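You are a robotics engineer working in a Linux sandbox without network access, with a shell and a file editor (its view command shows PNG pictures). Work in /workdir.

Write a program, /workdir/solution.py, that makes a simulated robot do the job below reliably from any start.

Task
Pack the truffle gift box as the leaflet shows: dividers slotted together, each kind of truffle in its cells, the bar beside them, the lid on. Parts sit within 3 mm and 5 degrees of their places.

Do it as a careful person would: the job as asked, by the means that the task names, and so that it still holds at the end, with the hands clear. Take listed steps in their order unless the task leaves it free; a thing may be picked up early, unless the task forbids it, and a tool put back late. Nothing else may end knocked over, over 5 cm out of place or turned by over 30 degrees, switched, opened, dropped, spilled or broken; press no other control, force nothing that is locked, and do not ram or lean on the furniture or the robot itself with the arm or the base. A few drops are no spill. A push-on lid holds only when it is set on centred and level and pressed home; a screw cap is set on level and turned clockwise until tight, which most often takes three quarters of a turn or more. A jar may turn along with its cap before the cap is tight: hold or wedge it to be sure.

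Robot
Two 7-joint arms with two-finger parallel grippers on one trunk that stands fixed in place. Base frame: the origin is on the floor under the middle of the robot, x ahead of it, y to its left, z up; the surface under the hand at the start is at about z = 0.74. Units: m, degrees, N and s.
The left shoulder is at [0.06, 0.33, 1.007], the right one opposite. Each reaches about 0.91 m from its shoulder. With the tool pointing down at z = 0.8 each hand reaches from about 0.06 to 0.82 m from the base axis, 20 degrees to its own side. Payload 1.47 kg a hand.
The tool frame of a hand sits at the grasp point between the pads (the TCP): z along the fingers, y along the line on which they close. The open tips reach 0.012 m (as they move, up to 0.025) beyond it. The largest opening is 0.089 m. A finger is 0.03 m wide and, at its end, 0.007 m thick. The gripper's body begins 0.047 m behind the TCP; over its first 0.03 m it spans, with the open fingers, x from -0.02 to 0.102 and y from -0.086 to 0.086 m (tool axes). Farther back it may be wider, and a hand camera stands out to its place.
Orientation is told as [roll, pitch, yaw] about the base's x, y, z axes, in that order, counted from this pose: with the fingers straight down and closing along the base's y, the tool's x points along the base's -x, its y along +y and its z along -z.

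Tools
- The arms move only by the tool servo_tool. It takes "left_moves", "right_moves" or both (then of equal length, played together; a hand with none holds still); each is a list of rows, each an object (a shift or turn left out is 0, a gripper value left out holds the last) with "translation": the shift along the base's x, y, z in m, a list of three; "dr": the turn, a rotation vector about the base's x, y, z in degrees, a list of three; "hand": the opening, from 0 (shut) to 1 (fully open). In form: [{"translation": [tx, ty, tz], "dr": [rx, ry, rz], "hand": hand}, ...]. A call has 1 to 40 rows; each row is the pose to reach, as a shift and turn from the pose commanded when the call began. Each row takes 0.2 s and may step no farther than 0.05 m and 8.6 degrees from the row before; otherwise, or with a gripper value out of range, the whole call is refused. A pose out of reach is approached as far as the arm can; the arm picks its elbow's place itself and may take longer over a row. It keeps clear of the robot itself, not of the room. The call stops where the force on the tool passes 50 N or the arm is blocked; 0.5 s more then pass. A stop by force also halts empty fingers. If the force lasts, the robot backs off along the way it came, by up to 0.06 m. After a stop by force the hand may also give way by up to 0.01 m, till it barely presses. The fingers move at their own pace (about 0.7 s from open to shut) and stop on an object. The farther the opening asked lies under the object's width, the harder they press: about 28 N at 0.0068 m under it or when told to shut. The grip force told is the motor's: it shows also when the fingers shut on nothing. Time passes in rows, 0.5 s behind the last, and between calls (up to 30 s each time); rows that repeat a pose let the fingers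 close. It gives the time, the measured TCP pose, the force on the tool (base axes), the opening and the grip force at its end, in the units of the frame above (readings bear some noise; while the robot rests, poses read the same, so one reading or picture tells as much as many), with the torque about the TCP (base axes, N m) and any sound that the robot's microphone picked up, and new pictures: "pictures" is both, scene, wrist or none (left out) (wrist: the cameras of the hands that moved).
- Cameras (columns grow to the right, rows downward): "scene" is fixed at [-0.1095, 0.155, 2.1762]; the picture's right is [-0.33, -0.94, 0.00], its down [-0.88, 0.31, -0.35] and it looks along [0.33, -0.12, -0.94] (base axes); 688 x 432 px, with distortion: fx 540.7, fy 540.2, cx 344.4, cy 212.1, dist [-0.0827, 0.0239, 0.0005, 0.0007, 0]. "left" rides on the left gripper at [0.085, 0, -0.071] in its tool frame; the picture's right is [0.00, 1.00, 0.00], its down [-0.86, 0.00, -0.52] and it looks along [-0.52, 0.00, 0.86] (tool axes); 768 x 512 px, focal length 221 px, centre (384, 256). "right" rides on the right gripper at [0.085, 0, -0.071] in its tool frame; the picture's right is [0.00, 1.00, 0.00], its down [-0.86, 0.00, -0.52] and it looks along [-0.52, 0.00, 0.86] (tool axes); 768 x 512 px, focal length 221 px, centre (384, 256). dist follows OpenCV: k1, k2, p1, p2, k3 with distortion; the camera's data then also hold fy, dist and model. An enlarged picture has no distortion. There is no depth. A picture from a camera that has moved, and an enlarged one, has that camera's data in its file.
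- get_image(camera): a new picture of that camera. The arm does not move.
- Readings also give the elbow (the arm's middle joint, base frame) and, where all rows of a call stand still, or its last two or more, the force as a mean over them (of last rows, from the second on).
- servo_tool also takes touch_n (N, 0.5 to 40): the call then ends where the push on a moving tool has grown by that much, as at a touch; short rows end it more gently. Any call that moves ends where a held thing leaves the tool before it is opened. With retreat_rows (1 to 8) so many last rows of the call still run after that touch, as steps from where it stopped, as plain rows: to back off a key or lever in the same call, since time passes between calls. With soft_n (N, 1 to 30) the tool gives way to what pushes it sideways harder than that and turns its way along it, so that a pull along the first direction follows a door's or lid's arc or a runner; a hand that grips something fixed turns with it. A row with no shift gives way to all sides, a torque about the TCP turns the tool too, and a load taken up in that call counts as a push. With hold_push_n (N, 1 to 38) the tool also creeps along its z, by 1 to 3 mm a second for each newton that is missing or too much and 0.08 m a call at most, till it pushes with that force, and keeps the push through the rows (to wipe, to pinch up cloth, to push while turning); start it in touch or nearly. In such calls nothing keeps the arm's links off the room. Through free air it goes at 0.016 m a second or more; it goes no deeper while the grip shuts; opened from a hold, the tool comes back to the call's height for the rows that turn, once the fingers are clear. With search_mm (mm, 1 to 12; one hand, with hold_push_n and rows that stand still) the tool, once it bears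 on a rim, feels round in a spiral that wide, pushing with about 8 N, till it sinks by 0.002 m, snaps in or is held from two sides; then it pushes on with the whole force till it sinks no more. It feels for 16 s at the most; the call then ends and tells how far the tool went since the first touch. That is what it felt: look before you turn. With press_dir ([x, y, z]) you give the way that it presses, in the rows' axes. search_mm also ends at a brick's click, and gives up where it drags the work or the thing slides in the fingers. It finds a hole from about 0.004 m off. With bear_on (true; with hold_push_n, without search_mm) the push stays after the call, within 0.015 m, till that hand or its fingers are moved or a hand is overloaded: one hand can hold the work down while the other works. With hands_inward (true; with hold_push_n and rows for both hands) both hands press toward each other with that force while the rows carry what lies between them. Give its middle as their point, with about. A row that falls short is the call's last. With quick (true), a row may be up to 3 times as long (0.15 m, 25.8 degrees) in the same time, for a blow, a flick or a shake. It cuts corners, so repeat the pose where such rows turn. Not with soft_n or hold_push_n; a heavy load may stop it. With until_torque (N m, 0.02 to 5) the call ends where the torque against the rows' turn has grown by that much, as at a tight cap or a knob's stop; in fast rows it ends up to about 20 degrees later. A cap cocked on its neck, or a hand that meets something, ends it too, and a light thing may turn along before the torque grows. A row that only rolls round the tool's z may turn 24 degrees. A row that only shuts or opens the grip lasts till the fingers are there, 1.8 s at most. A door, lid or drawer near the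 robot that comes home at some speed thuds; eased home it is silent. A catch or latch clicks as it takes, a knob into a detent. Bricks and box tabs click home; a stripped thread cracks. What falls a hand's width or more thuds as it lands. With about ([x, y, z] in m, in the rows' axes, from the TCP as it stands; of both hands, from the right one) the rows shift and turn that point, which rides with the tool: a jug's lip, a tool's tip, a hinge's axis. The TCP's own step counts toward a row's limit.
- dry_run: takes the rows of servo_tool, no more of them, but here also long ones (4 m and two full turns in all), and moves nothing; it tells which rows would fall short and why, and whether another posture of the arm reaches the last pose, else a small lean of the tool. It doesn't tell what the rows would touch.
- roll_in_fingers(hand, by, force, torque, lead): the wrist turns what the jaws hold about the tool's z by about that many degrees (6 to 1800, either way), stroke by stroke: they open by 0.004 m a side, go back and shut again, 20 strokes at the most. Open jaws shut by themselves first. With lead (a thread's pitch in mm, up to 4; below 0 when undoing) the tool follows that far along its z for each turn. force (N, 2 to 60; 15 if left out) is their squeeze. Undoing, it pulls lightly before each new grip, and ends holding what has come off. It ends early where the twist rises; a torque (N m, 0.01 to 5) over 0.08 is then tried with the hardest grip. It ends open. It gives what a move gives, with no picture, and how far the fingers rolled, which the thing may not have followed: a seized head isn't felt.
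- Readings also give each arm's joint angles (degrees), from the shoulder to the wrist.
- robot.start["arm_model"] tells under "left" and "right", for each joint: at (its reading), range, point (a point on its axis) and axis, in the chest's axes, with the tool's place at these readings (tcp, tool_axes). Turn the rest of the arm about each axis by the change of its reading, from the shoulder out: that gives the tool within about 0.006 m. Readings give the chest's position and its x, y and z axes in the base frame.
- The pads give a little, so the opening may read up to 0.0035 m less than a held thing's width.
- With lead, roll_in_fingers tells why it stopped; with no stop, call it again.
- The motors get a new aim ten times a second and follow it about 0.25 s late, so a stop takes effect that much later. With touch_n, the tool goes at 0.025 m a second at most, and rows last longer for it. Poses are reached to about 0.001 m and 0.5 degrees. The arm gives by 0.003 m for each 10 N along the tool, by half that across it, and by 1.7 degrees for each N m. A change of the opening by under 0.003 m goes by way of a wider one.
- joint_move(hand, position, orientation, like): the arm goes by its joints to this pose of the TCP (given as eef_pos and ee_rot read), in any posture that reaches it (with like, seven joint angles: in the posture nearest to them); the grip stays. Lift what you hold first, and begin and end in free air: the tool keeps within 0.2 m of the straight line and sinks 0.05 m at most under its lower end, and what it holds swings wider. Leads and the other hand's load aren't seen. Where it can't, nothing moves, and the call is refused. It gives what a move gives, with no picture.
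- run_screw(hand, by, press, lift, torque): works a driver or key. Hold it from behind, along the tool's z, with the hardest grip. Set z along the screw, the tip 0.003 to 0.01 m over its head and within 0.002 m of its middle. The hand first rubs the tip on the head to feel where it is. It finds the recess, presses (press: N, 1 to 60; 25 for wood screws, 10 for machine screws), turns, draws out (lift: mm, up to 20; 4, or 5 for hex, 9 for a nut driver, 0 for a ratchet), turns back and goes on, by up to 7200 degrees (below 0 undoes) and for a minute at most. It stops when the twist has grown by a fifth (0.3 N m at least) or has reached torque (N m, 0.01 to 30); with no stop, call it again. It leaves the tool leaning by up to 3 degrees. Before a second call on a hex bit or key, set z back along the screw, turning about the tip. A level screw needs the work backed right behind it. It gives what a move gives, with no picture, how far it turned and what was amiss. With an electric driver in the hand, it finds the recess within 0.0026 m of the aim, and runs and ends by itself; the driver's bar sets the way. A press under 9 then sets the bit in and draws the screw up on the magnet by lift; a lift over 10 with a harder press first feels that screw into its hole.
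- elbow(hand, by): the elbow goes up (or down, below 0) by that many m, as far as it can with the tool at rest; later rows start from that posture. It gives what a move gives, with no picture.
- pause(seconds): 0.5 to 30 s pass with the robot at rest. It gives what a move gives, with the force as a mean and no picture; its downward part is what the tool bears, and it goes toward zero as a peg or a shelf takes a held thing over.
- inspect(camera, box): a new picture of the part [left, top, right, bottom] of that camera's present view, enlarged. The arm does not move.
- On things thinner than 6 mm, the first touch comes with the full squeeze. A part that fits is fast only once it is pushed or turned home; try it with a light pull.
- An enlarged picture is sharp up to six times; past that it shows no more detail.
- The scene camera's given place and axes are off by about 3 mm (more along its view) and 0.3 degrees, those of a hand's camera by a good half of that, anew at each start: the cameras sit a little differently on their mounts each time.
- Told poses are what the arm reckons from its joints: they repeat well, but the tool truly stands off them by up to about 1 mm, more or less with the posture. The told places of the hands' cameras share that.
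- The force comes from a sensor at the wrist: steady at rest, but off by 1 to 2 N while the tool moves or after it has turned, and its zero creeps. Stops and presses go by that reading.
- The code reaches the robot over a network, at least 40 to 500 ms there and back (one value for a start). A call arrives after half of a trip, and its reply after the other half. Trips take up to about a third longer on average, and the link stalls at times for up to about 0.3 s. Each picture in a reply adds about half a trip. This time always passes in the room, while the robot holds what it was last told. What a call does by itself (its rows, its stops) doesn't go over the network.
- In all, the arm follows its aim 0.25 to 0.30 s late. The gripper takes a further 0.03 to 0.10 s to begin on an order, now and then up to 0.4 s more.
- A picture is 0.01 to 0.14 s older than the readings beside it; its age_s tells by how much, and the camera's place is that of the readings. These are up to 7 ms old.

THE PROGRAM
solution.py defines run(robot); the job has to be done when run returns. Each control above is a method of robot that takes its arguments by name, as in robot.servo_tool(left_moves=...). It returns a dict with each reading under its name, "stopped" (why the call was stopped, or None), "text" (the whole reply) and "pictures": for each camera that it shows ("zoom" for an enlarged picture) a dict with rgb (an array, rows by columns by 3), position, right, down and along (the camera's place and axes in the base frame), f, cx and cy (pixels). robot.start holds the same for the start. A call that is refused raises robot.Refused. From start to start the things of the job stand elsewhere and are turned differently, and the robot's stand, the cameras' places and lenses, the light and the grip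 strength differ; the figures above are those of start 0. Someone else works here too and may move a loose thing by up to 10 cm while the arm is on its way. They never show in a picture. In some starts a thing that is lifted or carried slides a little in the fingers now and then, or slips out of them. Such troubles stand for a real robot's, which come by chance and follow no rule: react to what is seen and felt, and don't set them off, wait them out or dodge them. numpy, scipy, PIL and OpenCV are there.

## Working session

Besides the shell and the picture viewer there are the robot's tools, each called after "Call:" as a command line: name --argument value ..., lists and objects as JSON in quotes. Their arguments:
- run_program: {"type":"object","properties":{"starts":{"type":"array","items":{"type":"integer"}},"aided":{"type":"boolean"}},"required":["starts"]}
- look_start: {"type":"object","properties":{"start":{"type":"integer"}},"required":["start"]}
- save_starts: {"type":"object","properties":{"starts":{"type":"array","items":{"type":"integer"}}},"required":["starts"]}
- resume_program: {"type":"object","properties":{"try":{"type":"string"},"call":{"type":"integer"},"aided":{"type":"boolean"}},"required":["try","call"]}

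Start 0 reads:
time: 0.0
left_eef_pos: [0.4856, 0.222, 0.9992]
left_ee_rot: [0.1, -0.1, 0.0]
left_wrist_force: [0.0, 0.0, 0.0]
left_ft_torque: [0.0, 0.0, 0.0]
left_width: 0.0888
left_grip_force: 0.0
left_joint angles: [94.8, -25.7, -69.8, 118.0, -25.3, 73.0, -145.2]
left_elbow: [0.118, 0.4358, 1.2791]
right_eef_pos: [0.4145, -0.2064, 1.0481]
right_ee_rot: [-0.3, -0.2, 0.1]
right_wrist_force: [0.0, 0.0, 0.0]
right_ft_torque: [0.0, 0.0, 0.0]
right_width: 0.0888
right_grip_force: 0.0
right_joint angles: [80.0, -33.1, -46.9, 122.7, -24.1, 82.1, -138.4]
right_elbow: [0.075, -0.465, 1.2719]
chest position: [0.0, 0.0002, 1.0069]
chest axes: [[1.0, 0.0004, 0.0], [-0.0004, 1.0, 0.0], [0.0, 0.0, 1.0]]
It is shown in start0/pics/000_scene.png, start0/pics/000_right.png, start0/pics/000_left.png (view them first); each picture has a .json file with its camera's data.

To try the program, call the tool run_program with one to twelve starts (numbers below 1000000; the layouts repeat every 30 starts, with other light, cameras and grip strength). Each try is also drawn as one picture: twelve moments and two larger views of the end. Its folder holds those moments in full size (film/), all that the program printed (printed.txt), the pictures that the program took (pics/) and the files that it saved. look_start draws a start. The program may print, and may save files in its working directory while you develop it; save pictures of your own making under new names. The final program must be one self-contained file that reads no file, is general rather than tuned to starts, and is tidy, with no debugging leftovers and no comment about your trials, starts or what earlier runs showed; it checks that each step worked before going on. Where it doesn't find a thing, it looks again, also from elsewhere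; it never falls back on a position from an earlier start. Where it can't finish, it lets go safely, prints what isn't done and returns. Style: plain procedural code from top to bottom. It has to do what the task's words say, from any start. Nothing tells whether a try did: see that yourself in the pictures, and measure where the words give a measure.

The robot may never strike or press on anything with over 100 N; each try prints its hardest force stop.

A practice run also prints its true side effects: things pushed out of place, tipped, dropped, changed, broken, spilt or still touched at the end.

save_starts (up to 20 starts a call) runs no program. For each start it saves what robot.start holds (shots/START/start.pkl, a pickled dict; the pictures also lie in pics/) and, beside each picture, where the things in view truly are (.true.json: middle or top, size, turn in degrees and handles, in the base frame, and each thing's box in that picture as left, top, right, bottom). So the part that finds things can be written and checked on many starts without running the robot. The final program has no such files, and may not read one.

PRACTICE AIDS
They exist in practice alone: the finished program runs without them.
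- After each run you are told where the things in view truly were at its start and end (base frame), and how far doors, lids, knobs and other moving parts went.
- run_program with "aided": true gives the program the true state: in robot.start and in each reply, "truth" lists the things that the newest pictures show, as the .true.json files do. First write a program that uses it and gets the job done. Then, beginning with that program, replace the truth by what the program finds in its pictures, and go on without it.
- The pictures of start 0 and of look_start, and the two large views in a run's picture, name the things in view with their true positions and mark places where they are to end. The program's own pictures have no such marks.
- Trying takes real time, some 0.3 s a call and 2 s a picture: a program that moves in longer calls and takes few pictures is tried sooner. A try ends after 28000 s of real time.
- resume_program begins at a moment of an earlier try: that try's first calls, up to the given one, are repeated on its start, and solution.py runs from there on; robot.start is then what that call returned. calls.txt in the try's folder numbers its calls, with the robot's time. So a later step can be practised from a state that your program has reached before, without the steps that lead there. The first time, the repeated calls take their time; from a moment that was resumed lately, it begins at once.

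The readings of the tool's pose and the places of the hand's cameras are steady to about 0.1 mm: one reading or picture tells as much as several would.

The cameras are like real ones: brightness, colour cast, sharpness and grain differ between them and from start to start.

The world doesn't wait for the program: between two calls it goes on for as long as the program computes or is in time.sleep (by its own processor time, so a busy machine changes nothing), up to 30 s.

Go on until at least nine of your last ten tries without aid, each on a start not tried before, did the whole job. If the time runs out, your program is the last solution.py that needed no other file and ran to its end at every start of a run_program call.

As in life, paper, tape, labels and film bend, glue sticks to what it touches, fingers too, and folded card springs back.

```bash
cd /workdir; ls -laR . | head -50; for f in start0/pics/*.json; do echo $f; cat $f; echo; done; nproc; free -g; python3 -c "import cv2, numpy, scipy; print(cv2.__version__, numpy.__version__, scipy.__version__)"; pip list 2>/dev/null
```

```text
.:
total 16
drwxr-xr-x  4 agent agent 4096 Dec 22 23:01 .
drwxr-xr-x 22 root  root  4096 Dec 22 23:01 ..
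drwxr-xr-x  2 agent agent 4096 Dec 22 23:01 pics
drwxr-xr-x  3 agent agent 4096 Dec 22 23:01 start0

./pics:
total 8
drwxr-xr-x 2 agent agent 4096 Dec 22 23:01 .
drwxr-xr-x 4 agent agent 4096 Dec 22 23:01 ..

./start0:
total 12
drwxr-xr-x 3 agent agent 4096 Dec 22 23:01 .
drwxr-xr-x 4 agent agent 4096 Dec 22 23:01 ..
drwxr-xr-x 2 agent agent 4096 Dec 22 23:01 pics

./start0/pics:
total 1596
drwxr-xr-x 2 agent agent   4096 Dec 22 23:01 .
drwxr-xr-x 3 agent agent   4096 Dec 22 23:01 ..
-rw-r--r-- 1 agent agent    194 Jan  1  1970 000_left.json
-rw-r--r-- 1 agent agent 645897 Jan  1  1970 000_left.png
-rw-r--r-- 1 agent agent    195 Jan  1  1970 000_right.json
-rw-r--r-- 1 agent agent 518970 Jan  1  1970 000_right.png
-rw-r--r-- 1 agent agent    277 Jan  1  1970 000_scene.json
-rw-r--r-- 1 agent agent 444268 Jan  1  1970 000_scene.png
start0/pics/000_left.json
{"position": [0.4007, 0.2217, 1.0699], "right": [-0.002, 1.0, -0.001], "down": [0.8548, 0.0023, 0.5189], "along": [0.5189, 0.0001, -0.8548], "f": 220.7, "cx": 384.0, "cy": 256.0, "age_s": 0.074}
start0/pics/000_right.json
{"position": [0.3291, -0.2066, 1.1181], "right": [-0.003, 1.0, -0.0068], "down": [0.8535, 0.0061, 0.521], "along": [0.5211, -0.0042, -0.8535], "f": 220.7, "cx": 384.0, "cy": 256.0, "age_s": 0.08}
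start0/pics/000_scene.json
{"position": [-0.1095, 0.155, 2.1762], "right": [-0.3304, -0.9438, 0.0], "down": [-0.8839, 0.3094, -0.3508], "along": [0.3311, -0.1159, -0.9364], "f": 540.7, "cx": 344.4, "cy": 212.1, "fy": 540.2, "dist": [-0.0827, 0.0239, 0.0005, 0.0007, 0], "model": "radial", "age_s": 0.071}
2
               total        used        free      shared  buff/cache   available
Mem:               3           0           3           0           0           3
Swap:              0           0           0
4.12.0 2.3.5 1.16.1
```

View /workdir/start0/pics/000_scene.png

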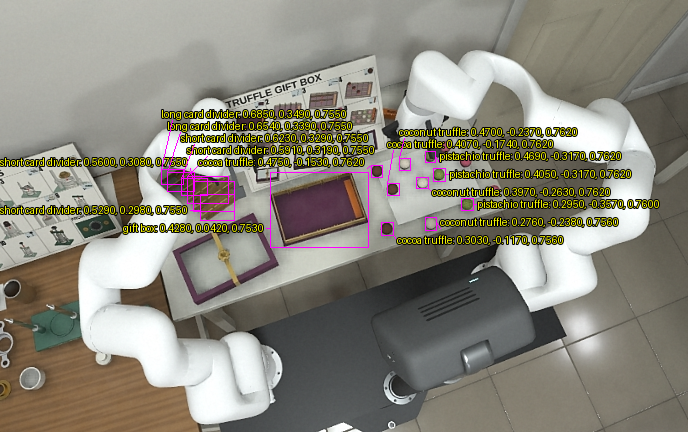

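View /workdir/start0/pics/000_right.png

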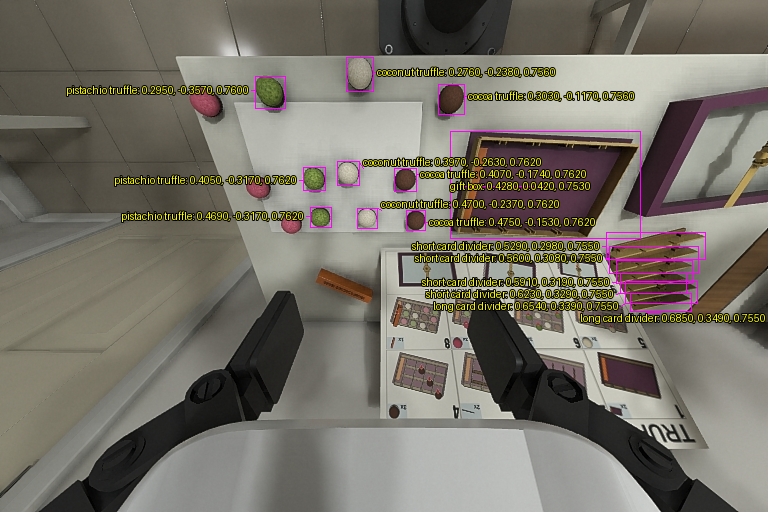

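View /workdir/start0/pics/000_left.png

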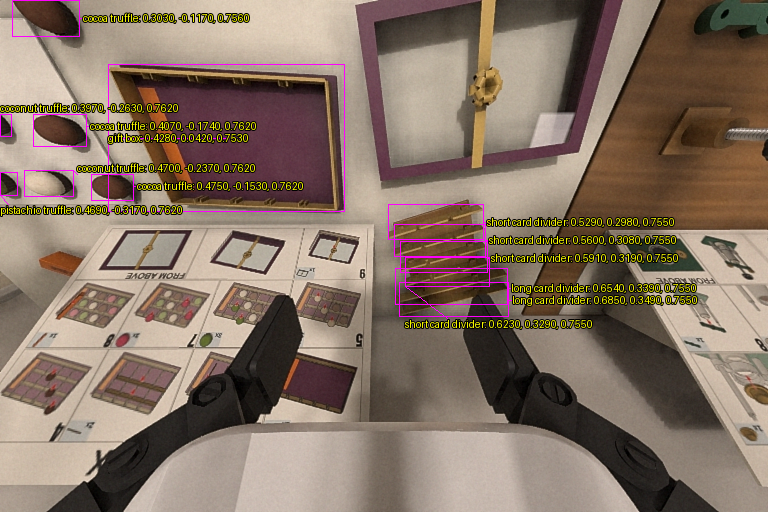

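Call:
save_starts --starts '[0,1,2,3,4,5,6,7,8,9,10,11,12,13,14,15,16,17,18,19]'

```text
shots/0: start.pkl, pics/000_scene.true.json, pics/000_right.true.json, pics/000_left.true.json
shots/1: start.pkl, pics/000_scene.true.json, pics/000_right.true.json, pics/000_left.true.json
shots/2: start.pkl, pics/000_scene.true.json, pics/000_right.true.json, pics/000_left.true.json
shots/3: start.pkl, pics/000_scene.true.json, pics/000_right.true.json, pics/000_left.true.json
shots/4: start.pkl, pics/000_scene.true.json, pics/000_right.true.json, pics/000_left.true.json
shots/5: start.pkl, pics/000_scene.true.json, pics/000_right.true.json, pics/000_left.true.json
shots/6: start.pkl, pics/000_scene.true.json, pics/000_right.true.json, pics/000_left.true.json
shots/7: start.pkl, pics/000_scene.true.json, pics/000_right.true.json, pics/000_left.true.json
shots/8: start.pkl, pics/000_scene.true.json, pics/000_right.true.json, pics/000_left.true.json
shots/9: start.pkl, pics/000_scene.true.json, pics/000_right.true.json, pics/000_left.true.json
shots/10: start.pkl, pics/000_scene.true.json, pics/000_right.true.json, pics/000_left.true.json
shots/11: start.pkl, pics/000_scene.true.json, pics/000_right.true.json, pics/000_left.true.json
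shots/12: start.pkl, pics/000_scene.true.json, pics/000_right.true.json, pics/000_left.true.json
shots/13: start.pkl, pics/000_scene.true.json, pics/000_right.true.json, pics/000_left.true.json
shots/14: start.pkl, pics/000_scene.true.json, pics/000_right.true.json, pics/000_left.true.json
shots/15: start.pkl, pics/000_scene.true.json, pics/000_right.true.json, pics/000_left.true.json
shots/16: start.pkl, pics/000_scene.true.json, pics/000_right.true.json, pics/000_left.true.json
shots/17: start.pkl, pics/000_scene.true.json, pics/000_right.true.json, pics/000_left.true.json
shots/18: start.pkl, pics/000_scene.true.json, pics/000_right.true.json, pics/000_left.true.json
shots/19: start.pkl, pics/000_scene.true.json, pics/000_right.true.json, pics/000_left.true.json
```

Call:
look_start --start 1

```text
time: 0.0
left_eef_pos: [0.3303, 0.625, 1.044]
left_ee_rot: [-0.1, 0.0, 0.0]
left_wrist_force: [0.0, 0.0, 0.0]
left_ft_torque: [0.0, 0.0, 0.0]
left_width: 0.0887
left_grip_force: 0.0
left_joint angles: [-55.9, -15.4, 7.3, 120.0, 2.1, 75.3, 130.6]
left_elbow: [0.0498, 0.3029, 1.3029]
right_eef_pos: [0.4376, -0.1503, 0.9907]
right_ee_rot: [-0.1, 0.0, 0.0]
right_wrist_force: [0.0, 0.0, 0.0]
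right_ft_torque: [0.0, 0.0, 0.0]
right_width: 0.0887
right_grip_force: 0.1
right_joint angles: [83.5, -18.4, -52.4, 123.9, -15.7, 68.3, -141.5]
right_elbow: [0.0952, -0.3961, 1.295]
chest position: [-0.0001, 0.0001, 1.007]
chest axes: [[1.0, 0.0004, 0.0], [-0.0004, 1.0, 0.0], [0.0, 0.0, 1.0]]
pictures: runs/002_start1/pics/000_scene.png, runs/002_start1/pics/000_right.png, runs/002_start1/pics/000_left.png
```

Call:
save_starts --starts '[20,21,22,23,24,25,26,27,28,29]'

```text
shots/20: start.pkl, pics/000_scene.true.json, pics/000_right.true.json, pics/000_left.true.json
shots/21: start.pkl, pics/000_scene.true.json, pics/000_right.true.json, pics/000_left.true.json
shots/22: start.pkl, pics/000_scene.true.json, pics/000_right.true.json, pics/000_left.true.json
shots/23: start.pkl, pics/000_scene.true.json, pics/000_right.true.json, pics/000_left.true.json
shots/24: start.pkl, pics/000_scene.true.json, pics/000_right.true.json, pics/000_left.true.json
shots/25: start.pkl, pics/000_scene.true.json, pics/000_right.true.json, pics/000_left.true.json
shots/26: start.pkl, pics/000_scene.true.json, pics/000_right.true.json, pics/000_left.true.json
shots/27: start.pkl, pics/000_scene.true.json, pics/000_right.true.json, pics/000_left.true.json
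shots/28: start.pkl, pics/000_scene.true.json, pics/000_right.true.json, pics/000_left.true.json
shots/29: start.pkl, pics/000_scene.true.json, pics/000_right.true.json, pics/000_left.true.json
```

```bash
cd /workdir; ls -R shots/0 runs; for f in shots/0/pics/*.true.json; do echo $f; cat $f; echo; done; python3 -c "
import pickle
d=pickle.load(open('shots/0/start.pkl','rb'))
for k,v in d.items():
    if k=='pictures':
        for c,p in v.items(): print(c,{a:(b if a!='rgb' else b.shape) for a,b in p.items()})
    else: print(k,v)
"
```

```text
runs:
002_start1

runs/002_start1:
pics

runs/002_start1/pics:
000_left.json
000_left.png
000_right.json
000_right.png
000_scene.json
000_scene.png

shots/0:
pics
start.pkl

shots/0/pics:
000_left.json
000_left.png
000_left.true.json
000_right.json
000_right.png
000_right.true.json
000_scene.json
000_scene.png
000_scene.true.json
shots/0/pics/000_left.true.json
{"time_s": 0.0, "things": [{"name": "gift box", "centre": [0.428, 0.042, 0.753], "size": [0.246, 0.162, 0.027], "yaw": -92.0, "tilt": 0, "foot_top_z": [0.74, 0.767], "box": [108, 64, 344, 211]}, {"name": "short card divider", "centre": [0.529, 0.298, 0.755], "size": [0.142, 0.003, 0.02], "yaw": -71.0, "tilt": 0, "foot_top_z": [0.745, 0.765], "box": [388, 204, 483, 239]}, {"name": "short card divider", "centre": [0.56, 0.308, 0.755], "size": [0.142, 0.003, 0.02], "yaw": -71.0, "tilt": 0, "foot_top_z": [0.745, 0.765], "box": [394, 224, 485, 256]}, {"name": "short card divider", "centre": [0.591, 0.319, 0.755], "size": [0.142, 0.003, 0.02], "yaw": -71.0, "tilt": 0, "foot_top_z": [0.745, 0.765], "box": [400, 241, 487, 272]}, {"name": "short card divider", "centre": [0.623, 0.329, 0.755], "size": [0.142, 0.003, 0.02], "yaw": -71.0, "tilt": 0, "foot_top_z": [0.745, 0.765], "box":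 [405, 257, 489, 286]}, {"name": "long card divider", "centre": [0.654, 0.339, 0.755], "size": [0.201, 0.003, 0.02], "yaw": -71.0, "tilt": 0, "foot_top_z": [0.745, 0.765], "box": [395, 268, 507, 304]}, {"name": "long card divider", "centre": [0.685, 0.349, 0.755], "size": [0.201, 0.003, 0.02], "yaw": -71.0, "tilt": 0, "foot_top_z": [0.745, 0.765], "box": [399, 282, 508, 316]}, {"name": "cocoa truffle", "centre": [0.303, -0.117, 0.756], "size": [0.033, 0.033, 0.033], "yaw": 0.0, "tilt": 0, "foot_top_z": [0.74, 0.773], "box": [12, 0, 79, 36]}, {"name": "cocoa truffle", "centre": [0.407, -0.174, 0.762], "size": [0.033, 0.033, 0.033], "yaw": 47.0, "tilt": 0, "foot_top_z": [0.746, 0.779], "box": [33, 114, 86, 146]}, {"name": "cocoa truffle", "centre": [0.475, -0.153, 0.762], "size": [0.033, 0.033, 0.033], "yaw": 3.0, "tilt": 0, "foot_top_z": [0.746, 0.779], "box": [91, 174, 133, 200]}, {"name": "coconut truffle", "centre": [0.276, -0.238, 0.756], "size": [0.033, 0.033, 0.033], "yaw": -112.0, "tilt": 0, "foot_top_z": [0.74, 0.773]}, {"name": "coconut truffle", "centre": [0.397, -0.263, 0.762], "size": [0.033, 0.033, 0.033], "yaw": 150.0, "tilt": 0, "foot_top_z": [0.746, 0.779], "box": [0, 114, 11, 136]}, {"name": "coconut truffle", "centre": [0.47, -0.237, 0.762], "size": [0.033, 0.033, 0.033], "yaw": 22.0, "tilt": 0, "foot_top_z": [0.746, 0.779], "box": [24, 170, 73, 196]}, {"name": "pistachio truffle", "centre": [0.295, -0.357, 0.76], "size": [0.033, 0.033, 0.033], "yaw": 22.0, "tilt": 19, "foot_top_z": [0.737, 0.782]}, {"name": "pistachio truffle", "centre": [0.405, -0.317, 0.762], "size": [0.033, 0.033, 0.033], "yaw": -90.0, "tilt": 0, "foot_top_z": [0.746, 0.779]}, {"name": "pistachio truffle", "centre": [0.469, -0.317, 0.762], "size": [0.033, 0.033, 0.033], "yaw": -90.0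, "tilt": 0, "foot_top_z": [0.746, 0.779], "box": [0, 172, 17, 195]}]}
shots/0/pics/000_right.true.json
{"time_s": 0.0, "things": [{"name": "gift box", "centre": [0.428, 0.042, 0.753], "size": [0.246, 0.162, 0.027], "yaw": -92.0, "tilt": 0, "foot_top_z": [0.74, 0.767], "box": [450, 131, 640, 238]}, {"name": "short card divider", "centre": [0.529, 0.298, 0.755], "size": [0.142, 0.003, 0.02], "yaw": -71.0, "tilt": 0, "foot_top_z": [0.745, 0.765], "box": [606, 232, 705, 259]}, {"name": "short card divider", "centre": [0.56, 0.308, 0.755], "size": [0.142, 0.003, 0.02], "yaw": -71.0, "tilt": 0, "foot_top_z": [0.745, 0.765], "box": [609, 246, 698, 273]}, {"name": "short card divider", "centre": [0.591, 0.319, 0.755], "size": [0.142, 0.003, 0.02], "yaw": -71.0, "tilt": 0, "foot_top_z": [0.745, 0.765], "box": [616, 260, 692, 283]}, {"name": "short card divider", "centre": [0.623, 0.329, 0.755], "size": [0.142, 0.003, 0.02], "yaw": -71.0, "tilt": 0, "foot_top_z": [0.745, 0.765], "box": [620, 273, 686, 293]}, {"name": "long card divider", "centre": [0.654, 0.339, 0.755], "size": [0.201, 0.003, 0.02], "yaw": -71.0, "tilt": 0, "foot_top_z": [0.745, 0.765], "box": [625, 281, 697, 303]}, {"name": "long card divider", "centre": [0.685, 0.349, 0.755], "size": [0.201, 0.003, 0.02], "yaw": -71.0, "tilt": 0, "foot_top_z": [0.745, 0.765], "box": [630, 293, 691, 311]}, {"name": "cocoa truffle", "centre": [0.303, -0.117, 0.756], "size": [0.033, 0.033, 0.033], "yaw": 0.0, "tilt": 0, "foot_top_z": [0.74, 0.773], "box": [438, 84, 464, 114]}, {"name": "cocoa truffle", "centre": [0.407, -0.174, 0.762], "size": [0.033, 0.033, 0.033], "yaw": 47.0, "tilt": 0, "foot_top_z": [0.746, 0.779], "box": [394, 168, 416, 191]}, {"name": "cocoa truffle", "centre": [0.475, -0.153, 0.762], "size": [0.033, 0.033,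 0.033], "yaw": 3.0, "tilt": 0, "foot_top_z": [0.746, 0.779], "box": [406, 210, 425, 230]}, {"name": "coconut truffle", "centre": [0.276, -0.238, 0.756], "size": [0.033, 0.033, 0.033], "yaw": -112.0, "tilt": 0, "foot_top_z": [0.74, 0.773], "box": [346, 57, 373, 91]}, {"name": "coconut truffle", "centre": [0.397, -0.263, 0.762], "size": [0.033, 0.033, 0.033], "yaw": 150.0, "tilt": 0, "foot_top_z": [0.746, 0.779], "box": [337, 161, 359, 185]}, {"name": "coconut truffle", "centre": [0.47, -0.237, 0.762], "size": [0.033, 0.033, 0.033], "yaw": 22.0, "tilt": 0, "foot_top_z": [0.746, 0.779], "box": [357, 208, 377, 228]}, {"name": "pistachio truffle", "centre": [0.295, -0.357, 0.76], "size": [0.033, 0.033, 0.033], "yaw": 22.0, "tilt": 19, "foot_top_z": [0.737, 0.782], "box": [255, 76, 285, 108]}, {"name": "pistachio truffle", "centre": [0.405, -0.317, 0.762], "size": [0.033, 0.033, 0.033], "yaw": -90.0, "tilt": 0, "foot_top_z": [0.746, 0.779], "box": [303, 167, 325, 190]}, {"name": "pistachio truffle", "centre": [0.469, -0.317, 0.762], "size": [0.033, 0.033, 0.033], "yaw": -90.0, "tilt": 0, "foot_top_z": [0.746, 0.779], "box": [310, 207, 331, 227]}]}
shots/0/pics/000_scene.true.json
{"time_s": 0.0, "things": [{"name": "gift box", "centre": [0.428, 0.042, 0.753], "size": [0.246, 0.162, 0.027], "yaw": -92.0, "tilt": 0, "foot_top_z": [0.74, 0.767], "box": [270, 172, 368, 247]}, {"name": "short card divider", "centre": [0.529, 0.298, 0.755], "size": [0.142, 0.003, 0.02], "yaw": -71.0, "tilt": 0, "foot_top_z": [0.745, 0.765], "box": [200, 194, 234, 220]}, {"name": "short card divider", "centre": [0.56, 0.308, 0.755], "size": [0.142, 0.003, 0.02], "yaw": -71.0, "tilt": 0, "foot_top_z": [0.745, 0.765], "box": [193, 181, 234, 211]}, {"name": "short card divider", "centre": [0.591, 0.319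, 0.755], "size": [0.142, 0.003, 0.02], "yaw": -71.0, "tilt": 0, "foot_top_z": [0.745, 0.765], "box": [187, 176, 228, 203]}, {"name": "short card divider", "centre": [0.623, 0.329, 0.755], "size": [0.142, 0.003, 0.02], "yaw": -71.0, "tilt": 0, "foot_top_z": [0.745, 0.765], "box": [181, 178, 207, 195]}, {"name": "long card divider", "centre": [0.654, 0.339, 0.755], "size": [0.201, 0.003, 0.02], "yaw": -71.0, "tilt": 0, "foot_top_z": [0.745, 0.765], "box": [167, 172, 194, 191]}, {"name": "long card divider", "centre": [0.685, 0.349, 0.755], "size": [0.201, 0.003, 0.02], "yaw": -71.0, "tilt": 0, "foot_top_z": [0.745, 0.765], "box": [161, 169, 183, 184]}, {"name": "cocoa truffle", "centre": [0.303, -0.117, 0.756], "size": [0.033, 0.033, 0.033], "yaw": 0.0, "tilt": 0, "foot_top_z": [0.74, 0.773], "box": [381, 222, 393, 235]}, {"name": "cocoa truffle", "centre": [0.407, -0.174, 0.762], "size": [0.033, 0.033, 0.033], "yaw": 47.0, "tilt": 0, "foot_top_z": [0.746, 0.779], "box": [387, 183, 399, 195]}, {"name": "cocoa truffle", "centre": [0.475, -0.153, 0.762], "size": [0.033, 0.033, 0.033], "yaw": 3.0, "tilt": 0, "foot_top_z": [0.746, 0.779], "box": [371, 165, 382, 177]}, {"name": "coconut truffle", "centre": [0.276, -0.238, 0.756], "size": [0.033, 0.033, 0.033], "yaw": -112.0, "tilt": 0, "foot_top_z": [0.74, 0.773], "box": [425, 217, 436, 230]}, {"name": "coconut truffle", "centre": [0.397, -0.263, 0.762], "size": [0.033, 0.033, 0.033], "yaw": 150.0, "tilt": 0, "foot_top_z": [0.746, 0.779], "box": [416, 177, 428, 188]}, {"name": "coconut truffle", "centre": [0.47, -0.237, 0.762], "size": [0.033, 0.033, 0.033], "yaw": 22.0, "tilt": 0, "foot_top_z": [0.746, 0.779], "box": [399, 158, 410, 170]}, {"name": "pistachio truffle", "centre": [0.295, -0.357, 0.76], "size": [0.033, 0.033, 0.033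], "yaw": 22.0, "tilt": 19, "foot_top_z": [0.737, 0.782], "box": [461, 198, 473, 210]}, {"name": "pistachio truffle", "centre": [0.405, -0.317, 0.762], "size": [0.033, 0.033, 0.033], "yaw": -90.0, "tilt": 0, "foot_top_z": [0.746, 0.779], "box": [433, 168, 445, 181]}, {"name": "pistachio truffle", "centre": [0.469, -0.317, 0.762], "size": [0.033, 0.033, 0.033], "yaw": -90.0, "tilt": 0, "foot_top_z": [0.746, 0.779], "box": [425, 151, 435, 162]}]}
stopped None
text time: 0.0
left_eef_pos: [0.4856, 0.222, 0.9992]
left_ee_rot: [0.1, -0.1, 0.0]
left_wrist_force: [0.0, 0.0, 0.0]
left_ft_torque: [0.0, 0.0, 0.0]
left_width: 0.0888
left_grip_force: 0.0
left_joint angles: [94.8, -25.7, -69.8, 118.0, -25.3, 73.0, -145.2]
left_elbow: [0.118, 0.4358, 1.2791]
right_eef_pos: [0.4145, -0.2064, 1.0481]
right_ee_rot: [-0.3, -0.2, 0.1]
right_wrist_force: [0.0, 0.0, 0.0]
right_ft_torque: [0.0, 0.0, 0.0]
right_width: 0.0888
right_grip_force: 0.0
right_joint angles: [80.0, -33.1, -46.9, 122.7, -24.1, 82.1, -138.4]
right_elbow: [0.075, -0.465, 1.2719]
chest position: [0.0, 0.0002, 1.0069]
chest axes: [[1.0, 0.0004, 0.0], [-0.0004, 1.0, 0.0], [0.0, 0.0, 1.0]]
time 0.0
left_eef_pos [0.4856, 0.222, 0.9992]
left_ee_rot [0.1, -0.1, 0.0]
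left_wrist_force [0.0, 0.0, 0.0]
left_ft_torque [0.0, 0.0, 0.0]
left_width 0.0888
left_grip_force 0.0
left_joint angles [94.8, -25.7, -69.8, 118.0, -25.3, 73.0, -145.2]
left_elbow [0.118, 0.4358, 1.2791]
right_eef_pos [0.4145, -0.2064, 1.0481]
right_ee_rot [-0.3, -0.2, 0.1]
right_wrist_force [0.0, 0.0, 0.0]
right_ft_torque [0.0, 0.0, 0.0]
right_width 0.0888
right_grip_force 0.0
right_joint angles [80.0, -33.1, -46.9, 122.7, -24.1, 82.1, -138.4]
right_elbow [0.075, -0.465, 1.2719]
chest position [0.0, 0.0002, 1.0069]
chest axes [[1.0, 0.0004, 0.0], [-0.0004, 1.0, 0.0], [0.0, 0.0, 1.0]]
scene {'position': array([-0.1095,  0.155 ,  2.1762]), 'right': array([-0.3304, -0.9438,  0.    ]), 'down': array([-0.8839,  0.3094, -0.3508]), 'along': array([ 0.3311, -0.1159, -0.9364]), 'f': 540.7, 'cx': 344.4, 'cy': 212.1, 'fy': 540.2, 'dist': array([-0.0827,  0.0239,  0.0005,  0.0007,  0.    ]), 'model': 'radial', 'age_s': 0.071, 'rgb': (432, 688, 3)}
right {'position': array([ 0.3291, -0.2066,  1.1181]), 'right': array([-0.003 ,  1.    , -0.0068]), 'down': array([0.8535, 0.0061, 0.521 ]), 'along': array([ 0.5211, -0.0042, -0.8535]), 'f': 220.7, 'cx': 384.0, 'cy': 256.0, 'age_s': 0.08, 'rgb': (512, 768, 3)}
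left {'position': array([0.4007, 0.2217, 1.0699]), 'right': array([-0.002,  1.   , -0.001]), 'down': array([0.8548, 0.0023, 0.5189]), 'along': array([ 5.189e-01,  1.000e-04, -8.548e-01]), 'f': 220.7, 'cx': 384.0, 'cy': 256.0, 'age_s': 0.074, 'rgb': (512, 768, 3)}
arm_model {'left': {'at': [94.79, -25.66, -69.85, 118.04, -25.26, 73.01, -145.19], 'range': [[-175.0, 175.0], [-116.0, 118.0], [-175.0, 175.0], [-3.0, 181.0], [-175.0, 175.0], [-95.0, 178.0], [-175.0, 175.0]], 'point': [[0.06, 0.33, 0.0], [0.06, 0.33, 0.0], [0.0706, 0.4564, 0.2641], [0.1183, 0.4361, 0.2719], [0.4231, 0.2647, 0.239], [0.4231, 0.2647, 0.239], [0.4856, 0.2215, 0.142]], 'axis': [[0.0, 0.0, -1.0], [0.9965, -0.0835, 0.0], [-0.0361, -0.4315, -0.9014], [0.4139, 0.8145, -0.4065], [-0.7858, 0.5451, 0.2921], [0.5704, 0.8213, 0.0019], [-0.0012, -0.0015, 1.0]], 'slides': [False, False, False, False, False, False, False], 'tcp': [0.4858, 0.2217, -0.0078], 'tool_axes': [[-1.0, -0.0005, -0.0012], [-0.0005, 1.0, 0.0015], [0.0012, 0.0015, -1.0]]}, 'right': {'at': [79.96, -33.09, -46.87, 122.69, -24.06, 82.06, -138.4], 'range': [[-175.0, 175.0], [-116.0, 118.0], [-175.0, 175.0], [-3.0, 181.0], [-175.0, 175.0], [-95.0, 178.0], [-175.0, 175.0]], 'point': [[0.06, -0.33, 0.0], [0.06, -0.33, 0.0], [0.0321, -0.4875, 0.2455], [0.0751, -0.4646, 0.2651], [0.3567, -0.256, 0.288], [0.3567, -0.256, 0.288], [0.4138, -0.2059, 0.1909]], 'axis': [[0.0, 0.0, 1.0], [-0.9847, 0.1743, 0.0], [-0.0952, -0.5376, 0.8378], [-0.5666, 0.7212, 0.3985], [0.7402, 0.658, -0.1384], [-0.665, 0.7469, -0.0057], [0.0037, -0.0044, -1.0]], 'slides': [False, False, False, False, False, False, False], 'tcp': [0.4143, -0.2066, 0.0411], 'tool_axes': [[-1.0, -0.0014, -0.0037], [-0.0014, 1.0, -0.0044], [0.0037, -0.0044, -1.0]]}}
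```

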